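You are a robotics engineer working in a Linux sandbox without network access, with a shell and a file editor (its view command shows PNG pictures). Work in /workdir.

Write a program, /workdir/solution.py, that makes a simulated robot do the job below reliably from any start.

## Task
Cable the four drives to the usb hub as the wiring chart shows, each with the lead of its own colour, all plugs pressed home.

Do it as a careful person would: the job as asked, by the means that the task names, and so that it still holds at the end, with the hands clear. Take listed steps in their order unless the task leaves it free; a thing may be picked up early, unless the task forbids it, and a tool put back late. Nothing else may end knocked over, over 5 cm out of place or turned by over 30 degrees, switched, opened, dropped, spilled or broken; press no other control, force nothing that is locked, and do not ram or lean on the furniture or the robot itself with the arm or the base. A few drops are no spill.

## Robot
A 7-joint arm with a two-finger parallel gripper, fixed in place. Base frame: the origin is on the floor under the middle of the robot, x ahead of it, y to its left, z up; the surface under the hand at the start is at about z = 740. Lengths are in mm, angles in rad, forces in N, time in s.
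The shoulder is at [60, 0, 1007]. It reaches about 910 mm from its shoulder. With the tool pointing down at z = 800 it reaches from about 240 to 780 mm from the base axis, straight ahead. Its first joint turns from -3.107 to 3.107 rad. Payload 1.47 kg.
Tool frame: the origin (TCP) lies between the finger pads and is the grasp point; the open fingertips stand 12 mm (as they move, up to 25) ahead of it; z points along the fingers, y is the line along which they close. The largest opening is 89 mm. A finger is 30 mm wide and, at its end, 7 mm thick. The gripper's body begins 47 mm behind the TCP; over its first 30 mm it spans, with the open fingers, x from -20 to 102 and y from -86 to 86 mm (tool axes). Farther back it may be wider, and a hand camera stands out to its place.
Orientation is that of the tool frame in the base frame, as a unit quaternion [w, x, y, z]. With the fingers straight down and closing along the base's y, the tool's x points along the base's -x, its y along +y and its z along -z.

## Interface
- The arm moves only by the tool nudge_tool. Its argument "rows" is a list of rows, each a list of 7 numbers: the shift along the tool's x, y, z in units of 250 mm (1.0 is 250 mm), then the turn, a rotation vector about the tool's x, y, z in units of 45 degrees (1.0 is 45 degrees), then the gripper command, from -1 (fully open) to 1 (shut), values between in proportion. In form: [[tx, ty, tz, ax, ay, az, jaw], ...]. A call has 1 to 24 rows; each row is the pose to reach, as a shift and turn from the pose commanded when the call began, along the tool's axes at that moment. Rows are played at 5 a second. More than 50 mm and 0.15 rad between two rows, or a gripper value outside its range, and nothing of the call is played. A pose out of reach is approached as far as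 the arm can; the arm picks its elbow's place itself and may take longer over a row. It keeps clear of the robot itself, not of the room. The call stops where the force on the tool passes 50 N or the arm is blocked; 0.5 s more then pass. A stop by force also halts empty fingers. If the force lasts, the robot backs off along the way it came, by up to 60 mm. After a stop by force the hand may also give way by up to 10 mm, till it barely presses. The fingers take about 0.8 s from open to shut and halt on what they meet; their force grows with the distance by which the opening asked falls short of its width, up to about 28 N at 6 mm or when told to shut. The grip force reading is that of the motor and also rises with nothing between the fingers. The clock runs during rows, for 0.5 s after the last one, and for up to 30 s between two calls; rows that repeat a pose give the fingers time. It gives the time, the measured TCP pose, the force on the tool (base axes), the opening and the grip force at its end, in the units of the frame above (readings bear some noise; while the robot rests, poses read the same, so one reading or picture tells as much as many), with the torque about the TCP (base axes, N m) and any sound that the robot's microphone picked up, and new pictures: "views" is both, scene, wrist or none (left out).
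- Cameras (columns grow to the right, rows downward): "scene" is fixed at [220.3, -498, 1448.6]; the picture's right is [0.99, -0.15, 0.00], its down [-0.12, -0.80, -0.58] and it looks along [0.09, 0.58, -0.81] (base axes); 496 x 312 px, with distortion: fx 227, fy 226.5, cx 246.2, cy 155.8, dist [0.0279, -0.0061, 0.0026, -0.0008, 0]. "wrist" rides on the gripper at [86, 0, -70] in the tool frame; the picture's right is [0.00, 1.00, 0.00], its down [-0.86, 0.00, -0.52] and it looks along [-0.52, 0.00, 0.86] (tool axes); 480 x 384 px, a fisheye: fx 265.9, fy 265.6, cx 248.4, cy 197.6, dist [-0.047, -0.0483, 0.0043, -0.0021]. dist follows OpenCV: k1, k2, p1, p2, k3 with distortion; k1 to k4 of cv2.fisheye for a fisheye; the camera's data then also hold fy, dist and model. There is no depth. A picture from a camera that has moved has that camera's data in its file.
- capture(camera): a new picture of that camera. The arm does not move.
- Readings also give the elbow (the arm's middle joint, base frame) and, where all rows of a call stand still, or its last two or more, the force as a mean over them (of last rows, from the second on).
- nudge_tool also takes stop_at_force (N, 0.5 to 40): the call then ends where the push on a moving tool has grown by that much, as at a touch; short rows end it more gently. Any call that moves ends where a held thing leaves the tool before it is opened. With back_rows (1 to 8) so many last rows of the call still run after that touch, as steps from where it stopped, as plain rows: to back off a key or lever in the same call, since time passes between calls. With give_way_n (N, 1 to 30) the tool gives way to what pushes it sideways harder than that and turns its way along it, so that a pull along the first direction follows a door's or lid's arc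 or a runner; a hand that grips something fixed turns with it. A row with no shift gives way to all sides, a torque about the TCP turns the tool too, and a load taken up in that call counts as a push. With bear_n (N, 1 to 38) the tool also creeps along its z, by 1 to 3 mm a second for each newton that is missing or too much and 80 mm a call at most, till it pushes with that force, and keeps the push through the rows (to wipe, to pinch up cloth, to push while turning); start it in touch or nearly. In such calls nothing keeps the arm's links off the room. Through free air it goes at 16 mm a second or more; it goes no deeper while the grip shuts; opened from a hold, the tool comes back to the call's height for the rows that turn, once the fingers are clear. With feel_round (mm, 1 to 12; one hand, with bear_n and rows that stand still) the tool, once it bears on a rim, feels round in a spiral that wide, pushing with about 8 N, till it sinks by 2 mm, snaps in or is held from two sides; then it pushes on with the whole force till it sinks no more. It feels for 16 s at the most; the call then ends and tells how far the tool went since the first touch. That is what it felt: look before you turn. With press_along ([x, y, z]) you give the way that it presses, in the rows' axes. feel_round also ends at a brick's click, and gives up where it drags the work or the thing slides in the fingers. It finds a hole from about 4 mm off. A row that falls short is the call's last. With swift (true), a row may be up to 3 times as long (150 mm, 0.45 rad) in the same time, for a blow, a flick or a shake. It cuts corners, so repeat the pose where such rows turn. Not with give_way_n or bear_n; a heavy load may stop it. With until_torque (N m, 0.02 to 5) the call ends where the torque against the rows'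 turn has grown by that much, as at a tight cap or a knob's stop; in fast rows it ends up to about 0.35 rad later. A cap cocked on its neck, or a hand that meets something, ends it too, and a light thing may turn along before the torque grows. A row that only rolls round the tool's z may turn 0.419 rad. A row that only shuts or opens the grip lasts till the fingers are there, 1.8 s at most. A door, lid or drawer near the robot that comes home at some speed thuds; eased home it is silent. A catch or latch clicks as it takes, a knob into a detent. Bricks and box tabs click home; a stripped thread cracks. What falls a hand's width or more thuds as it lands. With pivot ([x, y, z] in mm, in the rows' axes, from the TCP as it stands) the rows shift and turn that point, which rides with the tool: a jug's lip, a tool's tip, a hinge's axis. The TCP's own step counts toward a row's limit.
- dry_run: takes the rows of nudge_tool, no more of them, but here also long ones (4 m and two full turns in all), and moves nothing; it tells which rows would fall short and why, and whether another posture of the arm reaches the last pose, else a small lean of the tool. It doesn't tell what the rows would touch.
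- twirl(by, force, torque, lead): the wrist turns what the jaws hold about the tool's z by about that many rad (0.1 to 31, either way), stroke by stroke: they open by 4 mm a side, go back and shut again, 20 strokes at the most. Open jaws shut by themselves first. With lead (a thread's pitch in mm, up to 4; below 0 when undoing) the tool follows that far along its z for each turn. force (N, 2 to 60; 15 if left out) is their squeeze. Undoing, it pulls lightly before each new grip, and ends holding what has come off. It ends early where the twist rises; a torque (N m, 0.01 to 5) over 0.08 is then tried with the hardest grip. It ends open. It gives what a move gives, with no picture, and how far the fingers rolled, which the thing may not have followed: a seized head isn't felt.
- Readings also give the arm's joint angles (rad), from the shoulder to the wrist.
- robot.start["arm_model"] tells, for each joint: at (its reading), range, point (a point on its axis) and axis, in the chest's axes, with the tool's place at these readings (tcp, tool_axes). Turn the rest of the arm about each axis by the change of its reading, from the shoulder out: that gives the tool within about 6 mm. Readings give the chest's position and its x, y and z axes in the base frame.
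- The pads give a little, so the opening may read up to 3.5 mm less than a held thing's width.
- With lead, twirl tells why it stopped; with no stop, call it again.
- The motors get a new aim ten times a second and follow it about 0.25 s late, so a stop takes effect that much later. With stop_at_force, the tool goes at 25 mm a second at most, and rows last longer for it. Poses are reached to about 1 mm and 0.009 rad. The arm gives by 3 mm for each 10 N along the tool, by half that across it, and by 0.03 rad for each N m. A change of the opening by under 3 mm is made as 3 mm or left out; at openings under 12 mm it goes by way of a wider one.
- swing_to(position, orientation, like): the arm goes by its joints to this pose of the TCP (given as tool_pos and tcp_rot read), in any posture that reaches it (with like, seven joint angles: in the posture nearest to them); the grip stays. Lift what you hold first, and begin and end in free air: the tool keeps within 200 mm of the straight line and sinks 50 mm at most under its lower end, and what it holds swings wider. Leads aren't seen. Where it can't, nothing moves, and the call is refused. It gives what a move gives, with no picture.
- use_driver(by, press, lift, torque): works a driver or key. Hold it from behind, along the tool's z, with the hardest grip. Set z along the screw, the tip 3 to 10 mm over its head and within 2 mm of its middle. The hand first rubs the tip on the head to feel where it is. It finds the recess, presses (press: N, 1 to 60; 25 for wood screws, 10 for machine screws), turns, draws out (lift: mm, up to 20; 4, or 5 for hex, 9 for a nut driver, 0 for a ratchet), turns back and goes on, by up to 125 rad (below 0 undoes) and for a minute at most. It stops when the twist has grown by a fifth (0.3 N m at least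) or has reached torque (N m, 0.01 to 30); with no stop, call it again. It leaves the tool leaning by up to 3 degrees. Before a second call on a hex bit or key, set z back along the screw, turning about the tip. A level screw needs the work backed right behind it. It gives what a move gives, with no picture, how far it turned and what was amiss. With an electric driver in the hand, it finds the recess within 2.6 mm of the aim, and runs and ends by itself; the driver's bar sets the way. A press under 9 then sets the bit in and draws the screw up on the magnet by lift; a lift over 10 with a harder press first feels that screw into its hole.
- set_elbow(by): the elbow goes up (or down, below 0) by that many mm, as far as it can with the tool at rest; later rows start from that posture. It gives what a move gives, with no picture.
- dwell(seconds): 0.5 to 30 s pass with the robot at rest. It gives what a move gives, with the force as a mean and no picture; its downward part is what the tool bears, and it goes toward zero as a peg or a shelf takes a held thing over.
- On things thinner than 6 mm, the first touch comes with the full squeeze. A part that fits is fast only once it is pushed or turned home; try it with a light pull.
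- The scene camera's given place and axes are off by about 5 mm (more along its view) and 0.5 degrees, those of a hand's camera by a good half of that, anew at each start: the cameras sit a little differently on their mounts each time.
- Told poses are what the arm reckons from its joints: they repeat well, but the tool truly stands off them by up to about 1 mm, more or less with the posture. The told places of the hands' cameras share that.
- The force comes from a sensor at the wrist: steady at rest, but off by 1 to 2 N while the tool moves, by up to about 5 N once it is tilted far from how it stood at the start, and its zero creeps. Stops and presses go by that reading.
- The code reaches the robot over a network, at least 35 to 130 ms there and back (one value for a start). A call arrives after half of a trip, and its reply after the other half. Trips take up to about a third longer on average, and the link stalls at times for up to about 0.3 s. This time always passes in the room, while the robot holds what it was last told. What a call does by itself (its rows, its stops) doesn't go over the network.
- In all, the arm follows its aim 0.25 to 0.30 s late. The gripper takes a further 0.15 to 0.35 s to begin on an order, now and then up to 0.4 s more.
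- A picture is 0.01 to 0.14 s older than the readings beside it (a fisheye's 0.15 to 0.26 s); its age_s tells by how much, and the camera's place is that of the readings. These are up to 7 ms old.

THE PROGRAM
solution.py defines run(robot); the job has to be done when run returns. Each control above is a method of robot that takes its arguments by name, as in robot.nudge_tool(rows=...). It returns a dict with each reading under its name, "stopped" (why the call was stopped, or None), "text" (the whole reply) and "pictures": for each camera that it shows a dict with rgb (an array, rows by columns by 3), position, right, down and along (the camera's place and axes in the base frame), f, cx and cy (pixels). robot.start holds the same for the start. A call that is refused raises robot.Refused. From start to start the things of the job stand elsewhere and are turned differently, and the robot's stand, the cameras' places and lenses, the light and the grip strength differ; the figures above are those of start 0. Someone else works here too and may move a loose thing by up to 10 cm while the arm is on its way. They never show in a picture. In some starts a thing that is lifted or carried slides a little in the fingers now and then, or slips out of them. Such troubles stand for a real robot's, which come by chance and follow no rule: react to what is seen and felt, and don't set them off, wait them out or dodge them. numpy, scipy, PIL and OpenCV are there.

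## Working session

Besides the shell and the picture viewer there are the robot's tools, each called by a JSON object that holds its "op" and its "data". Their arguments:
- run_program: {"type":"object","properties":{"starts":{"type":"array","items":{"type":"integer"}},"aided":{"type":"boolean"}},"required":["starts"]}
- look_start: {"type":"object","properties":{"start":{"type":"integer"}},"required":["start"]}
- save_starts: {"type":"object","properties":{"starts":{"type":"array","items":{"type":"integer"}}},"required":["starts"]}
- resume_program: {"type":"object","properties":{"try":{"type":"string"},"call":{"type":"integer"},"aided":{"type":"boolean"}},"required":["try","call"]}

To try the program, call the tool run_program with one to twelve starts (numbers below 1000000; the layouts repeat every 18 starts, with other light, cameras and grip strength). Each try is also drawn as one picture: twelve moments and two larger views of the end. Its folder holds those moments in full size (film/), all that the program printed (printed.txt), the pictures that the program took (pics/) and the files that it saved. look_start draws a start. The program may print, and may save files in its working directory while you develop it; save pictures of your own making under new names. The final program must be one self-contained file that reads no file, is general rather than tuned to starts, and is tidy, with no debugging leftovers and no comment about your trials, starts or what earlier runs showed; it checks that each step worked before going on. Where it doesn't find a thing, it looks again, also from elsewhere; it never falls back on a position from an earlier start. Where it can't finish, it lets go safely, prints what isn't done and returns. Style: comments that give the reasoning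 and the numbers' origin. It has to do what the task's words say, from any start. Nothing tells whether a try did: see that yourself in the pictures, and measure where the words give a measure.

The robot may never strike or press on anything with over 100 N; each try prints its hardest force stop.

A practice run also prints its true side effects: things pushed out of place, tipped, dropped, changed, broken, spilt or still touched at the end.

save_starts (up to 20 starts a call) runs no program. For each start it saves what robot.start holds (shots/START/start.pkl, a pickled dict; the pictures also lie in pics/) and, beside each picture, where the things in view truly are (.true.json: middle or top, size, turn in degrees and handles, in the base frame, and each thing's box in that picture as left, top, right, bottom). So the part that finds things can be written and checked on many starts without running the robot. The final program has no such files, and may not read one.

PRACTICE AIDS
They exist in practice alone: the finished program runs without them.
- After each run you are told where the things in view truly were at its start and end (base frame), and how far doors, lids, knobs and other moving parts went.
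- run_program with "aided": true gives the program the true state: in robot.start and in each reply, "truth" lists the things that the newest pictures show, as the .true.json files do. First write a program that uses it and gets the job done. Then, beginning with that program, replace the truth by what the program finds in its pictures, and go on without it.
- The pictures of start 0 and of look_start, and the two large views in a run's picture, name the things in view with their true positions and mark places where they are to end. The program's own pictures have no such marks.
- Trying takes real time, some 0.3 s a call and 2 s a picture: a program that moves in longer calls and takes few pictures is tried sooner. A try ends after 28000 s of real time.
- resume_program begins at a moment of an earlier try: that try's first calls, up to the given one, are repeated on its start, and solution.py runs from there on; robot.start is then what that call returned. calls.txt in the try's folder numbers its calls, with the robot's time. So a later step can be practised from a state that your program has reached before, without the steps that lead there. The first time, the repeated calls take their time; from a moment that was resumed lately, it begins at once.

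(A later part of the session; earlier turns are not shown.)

```bash
cd /workdir && wc -l src/*.py dev/*.py && cat src/a_head.py src/b_view.py
```

```text
   151 src/a_head.py
   194 src/b_view.py
   341 src/c_bench.py
   150 src/d_arm.py
   219 src/e_plan.py
   292 src/f_job.py
    87 dev/base0.py
    40 dev/devtail.py
    22 dev/e1.py
    18 dev/e2.py
    24 dev/e3.py
    29 dev/e4.py
    24 dev/e5.py
    25 dev/e6.py
    22 dev/e7.py
    29 dev/e8.py
    21 dev/e9.py
     7 dev/ed.py
    10 dev/fake.py
    38 dev/lib.py
    14 dev/mos.py
    15 dev/resume.py
     2 dev/s1.py
    16 dev/t1.py
    46 dev/t2.py
    17 dev/t3.py
     8 dev/t4.py
    24 dev/t5.py
    27 dev/t6.py
    12 dev/t7.py
     4 dev/t8.py
    16 dev/x.py
  1944 total
"""Cable four drives to a USB hub as the wiring chart shows."""
import itertools

import cv2
import numpy as np
from scipy.optimize import least_squares
from scipy.spatial import cKDTree
from scipy.spatial.transform import Rotation
from scipy.special import erf

UP = np.array([0.0, 0.0, 1.0])
COLOURS = ("red", "yellow", "green", "blue")

# Sizes of the things (mm), measured in close pictures and by touch.
TABLE_Z = 740.0                             # as told; refined from the ports' height
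HUB_SIZE = (176.0, 90.0, 48.0)
HUB_MIDDLE = 4.5                            # the hub's middle lies so far behind its ports
DRIVE_SIZE = (21.0, 112.0, 90.0)            # the height is that over the table
RACK_SIZE = (176.0, 124.0, 40.0)
BANK_MIDDLE = 32.3                          # the drives' middle lies so far behind their ports
PORT_X = np.array([-63.0, -21.0, 21.0, 63.0])   # same pitch on the hub and on the bank
DIGIT_Y, DIGIT_HEIGHT = -26.0, 14.5         # the numbers printed before the hub's ports
SHELL, BODY, RELIEF = 9.0, 25.0, 10.0       # a plug's three parts, from its tip
PLUG_LENGTH = SHELL + BODY + RELIEF
PLUG_WIDTH, PLUG_THICK = 16.0, 9.0
# A plug's axes start at its tip: x is the way it points, y its width, z its thickness.
PLUG_MIDDLE = np.array([-SHELL - BODY / 2, 0.0, 0.0])
PLUG_TAIL = np.array([-PLUG_LENGTH, 0.0, 0.0])
CABLE_RADIUS = 2.0
CABLE_REACH = 215.0                         # of its 290 mm, what is left between two tight bends

# The hand, in tool axes.
FINGER_TIP, FINGER_HALF = 24.8, 15.0        # fingertips at small openings; half a finger's width
FULL_GAP = 89.0
GRASP_PLAY = 12.0                           # the fingers come down so much wider than the plug
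TIP_CLEARANCE = 0.7                         # and shut so far over the table
CAMERA_AT = np.array([86.0, 0.0, -70.0])
GIVE = 0.7                                  # mm that the aim must go on for each N of push


class Trouble(Exception):
    """A step did not work; the text says what was seen or felt."""


# ---------------------------------------------------------------- geometry

def unit(v):
    v = np.asarray(v, float)
    return v / (np.linalg.norm(v, axis=-1, keepdims=True) + 1e-12)


def turn(rotation_vector):
    return Rotation.from_rotvec(rotation_vector).as_matrix()


def level(heading):
    return np.array([np.cos(heading), np.sin(heading), 0.0])


def heading_of(v):
    return float(np.arctan2(v[1], v[0]))


def wrap(angle):
    return (angle + np.pi) % (2 * np.pi) - np.pi


def crossing(a, b, c, d):
    """Whether the lines a-b and c-d cross, seen from above."""
    return bool(np.cross(b - a, c - a)[2] * np.cross(b - a, d - a)[2] < 0 > np.cross(d - c, a - c)[2] * np.cross(d - c, b - c)[2])


def leaning(heading, lean):
    """Tool axes with the camera toward `heading`, the fingers `lean` degrees from down toward it."""
    ahead, a = level(heading), np.radians(lean)
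    x, z = ahead * np.cos(a) + UP * np.sin(a), ahead * np.sin(a) - UP * np.cos(a)
    return np.column_stack([x, np.cross(z, x), z])


class Pose:
    """A place p and axes R (its columns x, y, z)."""

    def __init__(self, p, R):
        self.p, self.R = np.array(p, float), np.array(R, float)
        self.x, self.y, self.z = self.R.T

    @staticmethod
    def flat(p, heading):
        return Pose(p, np.column_stack([level(heading), level(heading + np.pi / 2), UP]))

    def at(self, local):
        return np.asarray(local, float) @ self.R.T + self.p

    def local(self, points):
        return (np.asarray(points, float) - self.p) @ self.R

    def shifted(self, by):
        return Pose(self.p + by, self.R)

    def inverse(self):
        return Pose(-self.R.T @ self.p, self.R.T)

    def __matmul__(self, other):
        return Pose(self.at(other.p), self.R @ other.R)


class Box:
    """The space from `low` to `high` in the axes of `pose`."""

    def __init__(self, low, high, pose=Pose(np.zeros(3), np.eye(3))):
        self.low, self.high, self.pose = np.array(low, float), np.array(high, float), pose

    def distance(self, points):
        """Signed: below zero inside."""
        local = self.pose.local(points)
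        out = np.maximum(self.low - local, local - self.high)
        most = np.maximum(np.maximum(out[..., 0], out[..., 1]), out[..., 2])
        out = np.maximum(out, 0)
        return np.sqrt(np.einsum("...i,...i", out, out)) + np.minimum(most, 0)

    def corners(self):
        return self.pose.at(list(itertools.product(*zip(self.low, self.high))))

    def range_from(self, eye, rays, grown):
        """How far each ray goes till it meets the box, made larger by `grown` (inf: it misses)."""
        start, way = self.pose.local(eye), (rays @ self.pose.R).T + 1e-12
        a, b = (self.low - grown - start)[:, None] / way, (self.high + grown - start)[:, None] / way
        enter, leave = np.minimum(a, b).max(axis=0), np.maximum(a, b).min(axis=0)
        return np.where((enter < leave) & (enter > 0), enter, np.inf)


PLUG_BODY = Box((-SHELL - BODY, -PLUG_WIDTH / 2, -PLUG_THICK / 2), (-SHELL, PLUG_WIDTH / 2, PLUG_THICK / 2))
PLUG_CORNERS = np.vstack([PLUG_BODY.corners(), Box((-SHELL, -6, -2.25), (0, 6, 2.25)).corners()])


def hand_balls(gap):
    """The hand as balls (x, y, z, radius) in tool axes; the first FINGER_BALLS are the fingers."""
    def pair(xs, y, zs, radius):
        return [(x, side * y, z, radius) for x in xs for z in zs for side in (-1, 1)]

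    return np.array(pair((-11.5, -4, 4, 11.5), gap / 2 + 3.5, (21.3, 13), 3.5)
                    + pair((-9, 0, 9), gap / 2 + 6, (2, -9), 6.5)
                    + pair((-7, 7), gap / 2 + 12, (-21,), 11) + pair((-6, 6), gap / 2 + 26, (-38,), 12)   # knuckles
                    + pair((-12, 12), 46, (-55,), 8) + pair((0,), 14, (-67,), 21) + pair((0,), 40, (-67,), 21)
                    + pair((0,), 24, (-110,), 38) + [(0, 0, z, 43) for z in (-155, -200, -245)]          # wrist
                    + pair((86,), 10, (-72,), 21) + [(65, 0, -110, 16)])                                 # camera


FINGER_BALLS = 28


# ---------------------------------------------------------------- pictures

class View:
    """One picture with its camera. `mount` corrects the told camera: a shift (mm) and a turn
    (mrad) in its own axes, and its focal length (per mille)."""

    def __init__(self, picture, mount=np.zeros(7)):
        self.rgb = np.asarray(picture["rgb"])
        self.told = Pose(picture["position"], np.column_stack([picture[k] for k in ("right", "down", "along")]))
        self.told_focal = np.array([picture["f"], picture.get("fy", picture["f"])])
        self.centre = np.array([picture["cx"], picture["cy"]])
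        self.dist = np.array(picture.get("dist", np.zeros(5)), float)
        self.fisheye = picture.get("model") == "fisheye"
        self.grey = self.rgb.astype(np.float32) @ np.float32([0.30, 0.59, 0.11])
        self.paint, self.cable = colour_maps(self.rgb)
        self.depth = self.alike = None              # see Bench.shade
        self.remount(mount)

    def remount(self, mount):
        self.pose = self.told @ Pose(mount[:3], turn(mount[3:6] / 1000))
        self.focal = self.told_focal * (1 + mount[6] / 1000)

    def _radius(self, angle):
        return angle * np.polyval([*self.dist[3::-1], 1.0], angle * angle)

    def project(self, points):
        """Pixels of points; those outside the lens's field land far outside the picture."""
        x, y, z = np.moveaxis(self.pose.local(points), -1, 0)
        side = np.hypot(x, y) + 1e-9
        angle = np.arctan2(side, z)
        if self.fisheye:
            gain = self._radius(angle) / side
            u, v = x * gain, y * gain
        else:
            k1, k2, p1, p2, k3 = self.dist
            x, y = x / np.maximum(z, 1), y / np.maximum(z, 1)
            r2 = x * x + y * y
            gain = 1 + r2 * (k1 + r2 * (k2 + r2 * k3))
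            u = x * gain + 2 * p1 * x * y + p2 * (r2 + 2 * x * x)
            v = y * gain + 2 * p2 * x * y + p1 * (r2 + 2 * y * y)
        pixels = np.stack([u, v], axis=-1) * self.focal + self.centre
        return np.where((angle < 1.05)[..., None], pixels, -1000.0)    # the fisheye's rim

    def rays(self, pixels):
        """Directions of the hand camera's pixels."""
        flat = (np.asarray(pixels, float) - self.centre) / self.focal
        angles = np.linspace(0, 1.25, 500)
        angle = np.interp(np.linalg.norm(flat, axis=-1), self._radius(angles), angles)[..., None]
        return np.concatenate([unit(flat) * np.sin(angle), np.cos(angle)], axis=-1) @ self.pose.R.T

    def lookup(self, points):
        """Row and column of each point, and whether the camera has a free sight of it."""
        pixels = np.rint(self.project(points)).astype(int)
        inside = np.clip(pixels, 0, np.array(self.grey.shape[::-1]) - 1)
        row, column = inside[..., 1], inside[..., 0]
        nearer = np.linalg.norm(points - self.pose.p, axis=-1) < self.depth[row, column]
        return row, column, nearer & (pixels == inside).all(axis=-1)

    def pixel_size(self, point):
        return np.linalg.norm(point - self.pose.p) / self.focal[0]

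    def flatten(self, image, plane, half_x, half_y, step):
        """`image` as it lies on the x-y plane of `plane`: columns along x, rows along y."""
        x, y = np.meshgrid(ticks(half_x, step), ticks(half_y, step))
        pixels = self.project(plane.at(np.stack([x, y, 0 * x], axis=-1))).astype(np.float32)
        return cv2.remap(image, pixels[..., 0], pixels[..., 1], cv2.INTER_LINEAR)


def ticks(half, step):
    n = int(round(half / step))
    return np.arange(-n, n + 1) * step


def colour_maps(rgb):
    """Two maps for each of COLOURS: how surely a pixel has that paint (0 to 1), and whether it may
    be cable. Both go by ratios of channels, which do not change in shade."""
    image = rgb.astype(np.float32) + 4              # keeps the grain of black things colourless
    lit = image[::3, ::3][image[::3, ::3].min(axis=2) > 70]
    if len(lit):                                    # most of the room is grey: take out the cast
        image /= np.median(lit / lit.mean(axis=1, keepdims=True), axis=0) ** 0.7
    image = cv2.GaussianBlur(image, (0, 0), 0.5)
    glare = np.clip(image.max(axis=2) - 135, 0, 0.6 * image.min(axis=2))       # white light off a glossy face
    r, g, b = np.moveaxis(np.log(image - glare[..., None]), -1, 0)
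    # Each bound lies midway between the plugs and the likest other thing (mat, card, floor).
    margins = (np.minimum(r - g - 0.55, r - b - 0.45),
               np.minimum(np.minimum(r, g) - b - 0.60, 2 * (0.45 - np.abs(r - g - 0.1))),
               np.minimum(g - r - 0.50, 2 * (g - b - 0.05)),
               np.minimum(b - r - 0.75, 2 * (b - g - 0.15)))
    paint = np.clip(0.5 + np.stack(margins, axis=-1) / 0.5, 0, 1).astype(np.float32)
    # A cable is so thin that blur pales it: it counts where it is more tinted than its surroundings.
    tint = (r - (g + b) / 2) + 0.866j * (g - b)
    around = [cv2.medianBlur(np.uint8(np.clip(128 + 100 * part, 0, 255)), 21) / 100 - 1.28
              for part in (tint.real, tint.imag)]
    extra = tint - around[0] - 1j * around[1]
    cable = []
    for hue in np.radians([0, 50, 140, 215]):
        own, added = tint * np.exp(-1j * hue), extra * np.exp(-1j * hue)
        cable.append((own.real > 0.15) & (added.real > 0.22) & (np.abs(np.angle(added)) < 0.43))
    return paint, (np.stack(cable, axis=-1) & (rgb.max(axis=2) > 35)[..., None]) | (paint > 0.5)


def peak(score, step):
    """The best value of a map and its place from the map's middle, between the samples."""
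    row, column = np.unravel_index(np.argmax(score), score.shape)
    place = []
    for line, i in ((score[row], column), (score[:, column], row)):
        between = 0.0
        if 0 < i < len(line) - 1:
            between = 0.5 * (line[i - 1] - line[i + 1]) / (line[i - 1] - 2 * line[i] + line[i + 1] - 1e-9)
        place.append((i + between - (len(line) - 1) / 2) * step)
    return float(score[row, column]), np.array([*place, 0.0])


def best_turn(guess, degrees, score_map, step):
    """Search a pattern on the level plane `guess`, turned by each of `degrees`: (score, pose)."""
    found = []
    for angle in degrees:
        plane = Pose(guess.p, turn(UP * np.radians(angle)) @ guess.R)
        score, place = peak(score_map(plane), step)
        found.append((score, Pose(plane.at(place), plane.R)))
    return max(found, key=lambda f: f[0])


def find_bank(view, guess, reach, degrees):
    """Four bars side by side, one of each colour. The pose is that of their row of ports."""
    step = 3.0

    def score_map(plane):
        bars = cv2.blur(view.flatten(view.paint, plane, reach + 80, reach + 60, step),
                        (int(DRIVE_SIZE[0] / step), int(DRIVE_SIZE[1] / step)))
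        slots = np.max([np.roll(bars, -int(x / step), axis=1) for x in PORT_X], axis=0)
        return slots.prod(axis=2) ** 0.25

    score, middle = best_turn(guess.shifted(guess.y * BANK_MIDDLE), degrees, score_map, step)
    return score, middle.shifted(-middle.y * BANK_MIDDLE)


def digit_picture(digit, height, step, half_x, half_y):
    """A white digit on black, laid out as View.flatten gives it."""
    fine = 4
    size = (len(ticks(half_x, step)), len(ticks(half_y, step)))
    sheet = np.zeros((300, 300), np.uint8)
    cv2.putText(sheet, str(digit), (60, 240), cv2.FONT_HERSHEY_SIMPLEX, 8, 255, 32)
    x, y, w, h = cv2.boundingRect(sheet)
    scale = fine * height / step / h
    warp = [[scale, 0, fine * size[0] / 2 - scale * (x + w / 2)], [0, -scale, fine * size[1] / 2 + scale * (y + h / 2)]]
    large = cv2.warpAffine(sheet, np.array(warp), (fine * size[0], fine * size[1]))
    return cv2.GaussianBlur(cv2.resize(large, size, interpolation=cv2.INTER_AREA).astype(np.float32), (0, 0), 1.0)


def find_hub(view, guess, reach, degrees):
    """The numbers 1 to 4 in a row. The pose is that of the row of ports, x from 1 to 4."""
    step = 1.0
    pattern = np.hstack([digit_picture(d, DIGIT_HEIGHT, step, 21, 12)[:, :-1] for d in (1, 2, 3, 4)])[:, 9:-8]
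    plain = view.grey * (1 - 0.6 * view.paint.max(axis=2))      # bright leads are no digits

    def score_map(plane):
        flat = cv2.GaussianBlur(view.flatten(plain, plane, reach + 75, reach + 12, step), (0, 0), 0.7)
        return cv2.matchTemplate(flat, pattern, cv2.TM_CCOEFF_NORMED)

    score, digits = best_turn(guess.shifted(guess.y * DIGIT_Y), degrees, score_map, step)
    return score, digits.shifted(-digits.y * DIGIT_Y)


def port_map(view, plane, reach, step):
    """How well a port explains the picture round each place within `reach` (0 to 1). A port is a
    13 x 5.5 mm slot in a thin rim; either may glint or be dark, so both brightnesses are free."""
    half_x, half_y = 6.0, 10.0
    x, y = np.meshgrid(ticks(half_x, step), ticks(half_y, step))
    blur = 1.3 * view.pixel_size(plane.p)

    def patch(a, b):
        return (erf((a - x) / blur) + erf((a + x) / blur)) * (erf((b - y) / blur) + erf((b + y) / blur))

    shapes = np.stack([1 + 0 * x, x, y, patch(2.75, 6.5), patch(3.5, 7.25)], axis=-1)
    basis = np.linalg.qr(shapes.reshape(-1, 5))[0].T.reshape(5, *x.shape).astype(np.float32)
    flat = view.flatten(view.grey, plane, half_x + reach, half_y + reach, step)
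    flat -= flat.mean()
    parts = [cv2.matchTemplate(flat, b, cv2.TM_CCORR) ** 2 for b in basis]
    whole = cv2.matchTemplate(flat * flat, np.ones_like(basis[0]), cv2.TM_CCORR) - sum(parts[:3])
    return (parts[3] + parts[4]) / (np.maximum(whole, 0) + 2.0 * x.size)     # the sum is for the grain


def port_pose(row, index):
    return row.shifted(row.x * PORT_X[index])


def find_ports(view, guess, indices, reach, degrees):
    """The pose of a row of ports from those of them that are named."""
    step = 0.5
    return best_turn(guess, degrees, lambda plane: np.mean(
        [port_map(view, port_pose(plane, i), reach, step) for i in indices], axis=0), step)
```

```bash
cd /workdir && cat src/c_bench.py
```

```text
# ---------------------------------------------------------------- what is on the table

def sight_ports(view, row, indices, reach):
    """{index: place} of those ports of a row that the view shows clearly within `reach`."""
    _, row = find_ports(view, row, indices, reach, [0])
    seen = {}
    for i in indices:
        port = port_pose(row, i)
        score, place = peak(port_map(view, port, 2.5, 0.25), 0.25)
        if score > 0.55 and np.abs(place).max() < 2.3:      # plain surfaces and print score under 0.4
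            seen[i] = port.at(place)
    return seen


def calibrate(views, rows):
    """Fit the camera's mount and the two rows of ports to views from several sides. Gives these
    and the median miss in pixels."""
    sightings = [(view, name, sight_ports(view, row, range(4), 12)) for view in views for name, row in rows.items()]
    sightings = [(view, name, list(seen), view.project(list(seen.values()))) for view, name, seen in sightings if seen]
    if len(sightings) < 6:
        raise Trouble("too few ports were seen to calibrate the camera")

    def rows_of(x):
        return {name: Pose.flat(row.p + [*x[7 + 3 * k:9 + 3 * k], 0], heading_of(row.x) + x[9 + 3 * k] / 100)
                for k, (name, row) in enumerate(rows.items())}

    def misses(x):
        now = rows_of(x)
        for view in views:
            view.remount(x[:7])
        gaps = [view.project(now[name].p + np.outer(PORT_X[indices], now[name].x)) - pixels
                for view, name, indices, pixels in sightings]
        return np.r_[np.concatenate(gaps).ravel(), x[:7] / [10, 10, 10, 20, 20, 20, 20]]    # told: a few mm, mrad

    fit = least_squares(misses, np.zeros(13), loss="soft_l1", f_scale=0.5)
    return fit.x[:7], rows_of(fit.x), float(np.median(np.abs(misses(fit.x)[:-7])))


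def blobs(view, colour, radius):
    """Rays to the middles of the colour's patches that a disc of `radius` pixels fits in."""
    mask = view.paint[..., colour] > 0.5
    if view.alike is not None:
        mask &= ~view.alike[..., colour]
    core = cv2.distanceTransform(mask.astype(np.uint8), cv2.DIST_L2, 5) >= radius
    _, _, _, middles = cv2.connectedComponentsWithStats(cv2.dilate(core.astype(np.uint8), np.ones((3, 3))))
    return view.rays(middles[1:])


def crossings(views, colour, radius, miss):
    """Places where rays to the colour's patches in two views pass within `miss` of each other."""
    found = []
    for (a, rays_a), (b, rays_b) in itertools.combinations([(v.pose.p, blobs(v, colour, radius(v))) for v in views], 2):
        for u, v in itertools.product(rays_a, rays_b):
            s, t = np.linalg.lstsq(np.column_stack([u, -v]), b - a, rcond=None)[0]
            apart = np.linalg.norm(a + s * u - b - t * v)
            if apart < miss and min(s, t) > 60:
                found.append((apart, (a + s * u + b + t * v) / 2))
    return [place for _, place in sorted(found, key=lambda f: f[0])]


def read_chart(views, bank):
    """The chart's box, and for each colour the index of its hub port. Each colour's line runs from
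    a square (the drive) down to a tab, which stands over the number of its port."""
    tabs, squares = [], []
    for colour in range(4):
        marks = [p for p in crossings(views, colour, lambda view: 3.3, 4)
                 if bank.local(p)[1] > 140 and abs(bank.local(p)[0]) < 280 and bank.local(p)[2] > -55]
        if len(marks) < 2:
            raise Trouble(f"the chart's {COLOURS[colour]} line was not seen")
        tabs.append(min(marks, key=lambda p: p[2]))
        squares.append(max(marks, key=lambda p: p[2]))
    tabs, squares = np.array(tabs), np.array(squares)
    across = np.linalg.svd((tabs - tabs.mean(axis=0)) * [1, 1, 0])[2][0]
    across *= np.sign(across @ bank.x)
    normal = unit(np.cross(across, np.median(squares, axis=0) - np.median(tabs, axis=0)))
    sheet = Pose(tabs.mean(axis=0), np.column_stack([across, np.cross(normal, across), normal]))
    digits = [digit_picture(d, 36, 2.0, 20, 24) for d in (1, 2, 3, 4)]      # 36 mm high, 31 under the tabs
    likeness = np.array([[max(cv2.matchTemplate(view.flatten(view.grey, Pose(tab - 31 * sheet.y, sheet.R), 30, 34, 2.0),
                                                digit, cv2.TM_CCOEFF_NORMED).max() for view in views)
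                          for digit in digits] for tab in tabs])
    ports = max(itertools.permutations(range(4)), key=lambda order: likeness[range(4), order].sum())
    if likeness[range(4), ports].min() < 0.4 or np.ptp(tabs[:, 2]) > 25:
        raise Trouble("the chart's numbers could not be read")
    DBG('chart', likeness.round(2).tolist(), sheet.p, sheet.y)
    return Box((-240, -85, -10), (180, 245, 0), sheet), list(ports)         # the board, from the tabs' middle


def outline_distance(view, plug, pixels):
    """How far (in pixels) each pixel lies outside the outline of the plug's coloured parts: its
    body, and its strain relief, which tapers into the first, still straight piece of cable."""
    spots = view.project(plug.at(np.vstack([PLUG_BODY.corners(), PLUG_TAIL + [RELIEF, 0, 0], PLUG_TAIL - [RELIEF, 0, 0]])))
    hull = spots[cv2.convexHull(spots[:8].astype(np.float32), returnPoints=False)[:, 0]]
    outward = unit(np.roll(hull, -1, axis=0) - hull)[:, ::-1] * [1, -1]
    to_body = (outward @ pixels.T - (outward * hull).sum(axis=1, keepdims=True)).max(axis=0)
    a, along = spots[8], spots[9] - spots[8]
    share = np.clip((pixels - a) @ along / (along @ along + 1e-9), 0, 1)
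    radius = np.interp(share, [0, 0.6], [3.2, CABLE_RADIUS]) / view.pixel_size(plug.at(PLUG_TAIL))
    return np.minimum(to_body, np.hypot(*(pixels - a - np.outer(share, along)).T) - radius)


class PlugFit:
    """Matches a plug's outline to the paint round one place in several views."""

    def __init__(self, views, colour, place):
        self.windows = []
        for view in views:
            size = view.pixel_size(place)
            offsets = ticks(30 / size, max(1, int(1.2 / size)))
            pixels = np.rint(view.project(place)) + np.stack(np.meshgrid(offsets, offsets), axis=-1).reshape(-1, 2)
            pixels = pixels[((pixels >= 0) & (pixels < view.grey.shape[::-1])).all(axis=1)]
            column, row = pixels.astype(int).T
            paint = view.paint[row, column, colour]
            covered = (paint < 0.5) & np.delete(view.cable[row, column], colour, axis=1).any(axis=1)
            telling = ((view.depth[row, column] > np.linalg.norm(place - view.pose.p))
                       & ~view.alike[row, column, colour] & ~covered)
            if telling.sum() > 0.15 * len(offsets) ** 2:
                self.windows.append((view, pixels[telling], paint[telling]))

    def _drawn(self, plug, bloat):
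        return [np.clip(0.5 + (bloat - outline_distance(view, plug, pixels)) / 2.5, 0, 1)
                for view, pixels, _ in self.windows]

    def overlaps(self, plug, bloat=0.0):
        """Shared area over joint area, for each view that has either."""
        pairs = [(np.minimum(drawn, paint).sum(), np.maximum(drawn, paint).sum())
                 for drawn, (_, _, paint) in zip(self._drawn(plug, bloat), self.windows)]
        return [shared / joint for shared, joint in pairs if joint > 60] or [0.0]

    def refine(self, plug, shifts, turns, ground=None):
        """The best pose from shifting along and turning about the given base directions, with the
        plug resting on the height `ground` if that is given, and its overlaps. The last unknown
        is the blur's bloating of the paint."""
        middle = plug.at(PLUG_MIDDLE)
        shifts, turns = np.reshape(shifts, (-1, 3)), np.reshape(turns, (-1, 3))

        def moved(x):
            R = turn(x[len(shifts):-1] @ turns / 15) @ plug.R
            return Pose(middle + x[:len(shifts)] @ shifts - R @ PLUG_MIDDLE, R)

        def misses(x):
            gaps = [drawn - paint for drawn, (_, _, paint) in zip(self._drawn(moved(x), x[-1]), self.windows)]
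            floating = 0 if ground is None else lowest(moved(x)) - ground
            return np.concatenate([*gaps, 0.1 * x[:-1], [1.5 * x[-1], 6 * floating]])

        x = least_squares(misses, np.zeros(len(shifts) + len(turns) + 1), max_nfev=15, ftol=2e-3, x_scale=3.0).x
        return moved(x), self.overlaps(moved(x), np.clip(x[-1], -1.5, 1.5))


def tail_to_cable(views, colour, plug):
    """The plug, turned round if the cable leaves at its other end."""
    def cable_behind(pose):
        points = pose.at([(-x, 0, 0) for x in np.arange(PLUG_LENGTH - 4, PLUG_LENGTH + 14, 2)])
        sights = [view.lookup(points) for view in views]
        return (sum((view.cable[row, column, colour] & seen).sum() for view, (row, column, seen) in zip(views, sights))
                / (1 + sum(seen.sum() for _, _, seen in sights)))

    return max(plug, Pose(plug.at(2 * PLUG_MIDDLE), plug.R * [-1, -1, 1]), key=cable_behind)


def lowest(plug):
    return plug.at(PLUG_CORNERS)[:, 2].min()


def plug_at(middle, heading, dip=0.0, roll=0.0):
    R = Rotation.from_euler("ZYX", [heading, dip, roll]).as_matrix()
    return Pose(middle - R @ PLUG_MIDDLE, R)


class Bench:
    """What is known of the table and the things on it."""

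    def __init__(self, rows):
        self.rows = rows                            # "hub", "bank": the pose of its row of ports
        self.table = rows["hub"].p[2] - HUB_SIZE[2]
        self.port_of = {}                           # "hub", "bank": for each colour its port's index
        self.chart = None
        self.seated = set()                         # (colour, row name)
        self.cables = [np.zeros((0, 3)) for _ in COLOURS]
        self.plugs = [[] for _ in COLOURS]          # the loose ones

    @property
    def site(self):
        """Axes on the table under the hub's ports: x to the right, y away from the robot."""
        hub, bank = self.rows["hub"], self.rows["bank"]
        return Pose.flat([*hub.p[:2], self.table], heading_of(hub.x + bank.x))

    def port(self, colour, name):
        return port_pose(self.rows[name], self.port_of[name][colour])

    def drive(self, index):
        w, d, h = DRIVE_SIZE
        return Box((-w / 2, BANK_MIDDLE - d / 2, -h), (w / 2, BANK_MIDDLE + d / 2, 0), port_pose(self.rows["bank"], index))

    def housings(self):
        (w, d, h), (rack_w, rack_d, rack_h) = HUB_SIZE, RACK_SIZE
        return [Box((-w / 2, HUB_MIDDLE - d / 2, -h), (w / 2, HUB_MIDDLE + d / 2, 0), self.rows["hub"]),
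                Box((-rack_w / 2, BANK_MIDDLE - rack_d / 2, -DRIVE_SIZE[2]),
                    (rack_w / 2, BANK_MIDDLE + rack_d / 2, rack_h - DRIVE_SIZE[2]), self.rows["bank"])]

    def solids(self):
        half = np.array([PLUG_THICK, PLUG_WIDTH]) / 2
        plugs = [Box((*-half, 0), (*half, BODY + RELIEF), self.port(*seat)) for seat in self.seated]
        return self.housings() + [self.drive(i) for i in range(4)] + plugs + ([self.chart] if self.chart else [])

    def room(self, points):
        """Distance from each point to the nearest solid thing, the table aside."""
        return np.min([box.distance(points) for box in self.solids()], axis=0)

    def ground(self, point):
        """Height of the surface under a point."""
        tops = [box.pose.p[2] for box in [self.housings()[0]] + [self.drive(i) for i in range(4)]
                if box.distance(np.array([*point[:2], box.pose.p[2] - 5])) < 0]
        return max([self.table] + tops)

    def read_drives(self, view):
        """Which drive has which colour."""
        shares = np.array([view.flatten(view.paint, self.drive(i).pose.shifted(self.rows["bank"].y * 20), 6, 10, 1.0)
                           .mean(axis=(0, 1)) for i in range(4)])
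        self.port_of["bank"] = shares.argmax(axis=0).tolist()
        if sorted(self.port_of["bank"]) != [0, 1, 2, 3]:
            raise Trouble("the drives' colours could not be told apart")

    def shade(self, view, tool, gap):
        """Note in the view how far each pixel sees (depth), and where a drive or the chart has the
        colour of a lead (alike)."""
        height, width = view.grey.shape
        grid = np.stack(np.meshgrid(np.arange(0.5, width, 2), np.arange(0.5, height, 2)), axis=-1)
        rays = view.rays(grid.reshape(-1, 2))

        def reach(boxes, grown):
            ranges = np.min([box.range_from(view.pose.p, rays, grown) for box in boxes], axis=0)
            return np.minimum(ranges, 1e4).astype(np.float32)

        def whole(values):
            return cv2.resize(values.reshape(grid.shape[:2]), (width, height), interpolation=cv2.INTER_NEAREST)

        hand = [Box((-20, -60, -100), (20, 60, -47), tool)]
        for side, (thick, end) in itertools.product((-1, 1), ((7.5, FINGER_TIP), (12, 4), (22, -16), (45, -28))):
            inner, outer = sorted((side * gap / 2, side * (gap / 2 + thick)))
            hand.append(Box((-FINGER_HALF, inner, -50), (FINGER_HALF, outer, end), tool))
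        drives = [reach([self.drive(i)], 2.5) for i in self.port_of["bank"]]
        chart = reach([self.chart], 0)
        depth = np.min([reach(hand, 1) - 8, reach(self.housings(), 1), chart, *drives], axis=0) + 8
        view.depth = whole(depth * (rays @ view.pose.z > np.cos(0.98)))
        view.alike = np.stack([whole(np.minimum(drive, chart)) < 1e3 for drive in drives], axis=-1)

    def update(self, views):
        for name in self.rows:
            self.follow_row(views, name)
        self.cables = [self.trace_cable(views, colour) for colour in range(4)]
        self.plugs = [self.find_plugs(views, colour) for colour in range(4)]

    def follow_row(self, views, name):
        """Find a row of ports again."""
        row = self.rows[name]
        free = [i for c, i in enumerate(self.port_of[name]) if (c, name) not in self.seated]
        seen = [entry for view in views for entry in sight_ports(view, row, free, 12).items()] if free else []
        DBG('  row', name, [(i, (port_pose(row, i).local(p)[:2]).round(1).tolist()) for i, p in seen if i == free[0]], len(seen))
        if len(seen) < 2:
            return

        def moved(x):
            return Pose.flat(row.p + [x[0], x[1], 0], heading_of(row.x) + x[2] / 100)

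        self.rows[name] = moved(least_squares(lambda x: np.r_[np.ravel([port_pose(moved(x), i).p - place for i, place in seen]), 0.1 * x],
                                              np.zeros(3), loss="soft_l1", f_scale=0.5).x)

    def trace_cable(self, views, colour):
        """Points of a lead. Each of its pixels is tried at all heights; a height holds where no
        other view sees bare ground there and at least one sees the lead too."""
        heights = self.table + np.arange(CABLE_RADIUS, 250, 2.5)
        masks = [view.cable[..., colour] & ~view.alike[..., colour] & (view.depth > 140) for view in views]
        anything = [cv2.dilate(view.cable.any(axis=2).astype(np.uint8), np.ones((3, 3))) > 0 for view in views]
        found = [np.zeros((0, 3))]
        for view, mask in zip(views, masks):
            inward = cv2.distanceTransform(mask.astype(np.uint8), cv2.DIST_L2, 3)
            spine = np.argwhere((inward > 1.2) & (inward >= cv2.dilate(inward, np.ones((3, 3)))))
            rays = view.rays(spine[::1 + len(spine) // 400, ::-1])
            rays = rays[rays[:, 2] < -0.3]
            ranges = (heights - view.pose.p[2]) / rays[:, 2:]
            points = view.pose.p + rays[:, None] * ranges[..., None]
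            votes = np.where(ranges > 60, 0, -9)
            for other, own, any_colour in zip(views, masks, anything):
                if other is not view:
                    row, column, seen = other.lookup(points)
                    votes += seen * (own[row, column] - 9 * ~any_colour[row, column])
            best = (votes == votes.max(axis=1, keepdims=True)) & (votes > 0)
            first, last = best.argmax(axis=1), len(heights) - 1 - best[:, ::-1].argmax(axis=1)
            lying = best[:, 0] | best[:, 1]
            sure = best.any(axis=1) & (lying | (last - first <= 8))
            found.append(points[np.arange(len(rays)), np.where(lying, 0, (first + last) // 2)][sure])
        points = np.vstack(found)
        return points[cKDTree(points).query_ball_point(points, 6.0, return_length=True) >= 6]    # no stray specks

    def resting(self, plug):
        return lowest(plug) < self.ground(plug.p) + 3

    def settle(self, fit, plug):
        """Refine a plug's pose. One that is about on the ground is taken as resting on it, which
        is surer than the pictures' depth; one that is about flat too, as lying flat."""
        if not self.resting(plug):
            return fit.refine(plug, np.eye(3), np.eye(3))
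        ground = self.ground(plug.p)
        plug, overlaps = fit.refine(plug, np.eye(3), np.eye(3), ground)
        if abs(plug.x[2]) < 0.1:
            flat = plug_at([*plug.at(PLUG_MIDDLE)[:2], ground + PLUG_THICK / 2], heading_of(plug.x))
            flat, flat_overlaps = fit.refine(flat, np.eye(3)[:2], UP)
            if np.mean(flat_overlaps) > np.mean(overlaps) - 0.06:
                return flat, flat_overlaps
        return plug, overlaps

    def find_plugs(self, views, colour):
        """The loose plugs of one colour that the views show, the surest first."""
        def radius(view):                           # wider than the cable, thinner than a plug
            return 3.0 * view.focal[0] / (1.15 * (view.pose.p[2] - self.table))

        places = crossings(views, colour, radius, 7)
        for view in views:
            places += [view.pose.p + ray * (self.table + 5 - view.pose.p[2]) / ray[2]
                       for ray in blobs(view, colour, radius(view)) if ray[2] < -0.3]
        tried = [self.port(c, name).p + UP * BODY / 2 for c, name in self.seated if c == colour]
        found = []
        for place in places:
            x, y, z = self.site.local(place)
            if abs(x) > 420 or not -250 < y < 420 or z < -60 or any(np.linalg.norm(place - p) < 14 for p in tried):
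                continue
            fit = PlugFit(views, colour, place)
            starts = [plug_at(place, heading, dip, roll) for heading in np.radians(range(0, 360, 30))
                      for dip, roll in ((0, 0), (0, 1.5), (0.6, 0), (1.2, 0))]
            start = max(starts, key=lambda plug: np.mean(fit.overlaps(plug)))
            if np.mean(fit.overlaps(start)) < 0.4:
                continue
            plug, overlaps = self.settle(fit, tail_to_cable(views, colour, fit.refine(start, np.eye(3), np.eye(3))[0]))
            tried.append(place)
            fresh = all(np.linalg.norm(plug.at(PLUG_MIDDLE) - other.at(PLUG_MIDDLE)) > 12 for _, other in found)
            if fresh and len(overlaps) >= 2 and np.mean(overlaps) > 0.62:
                found.append((np.mean(overlaps) + 0.05 * len(overlaps), plug))
            DBG2('  plug?', COLOURS[colour], self.site.local(place), np.round(overlaps, 2).tolist())
        return [plug for _, plug in sorted(found, key=lambda f: -f[0])]
```

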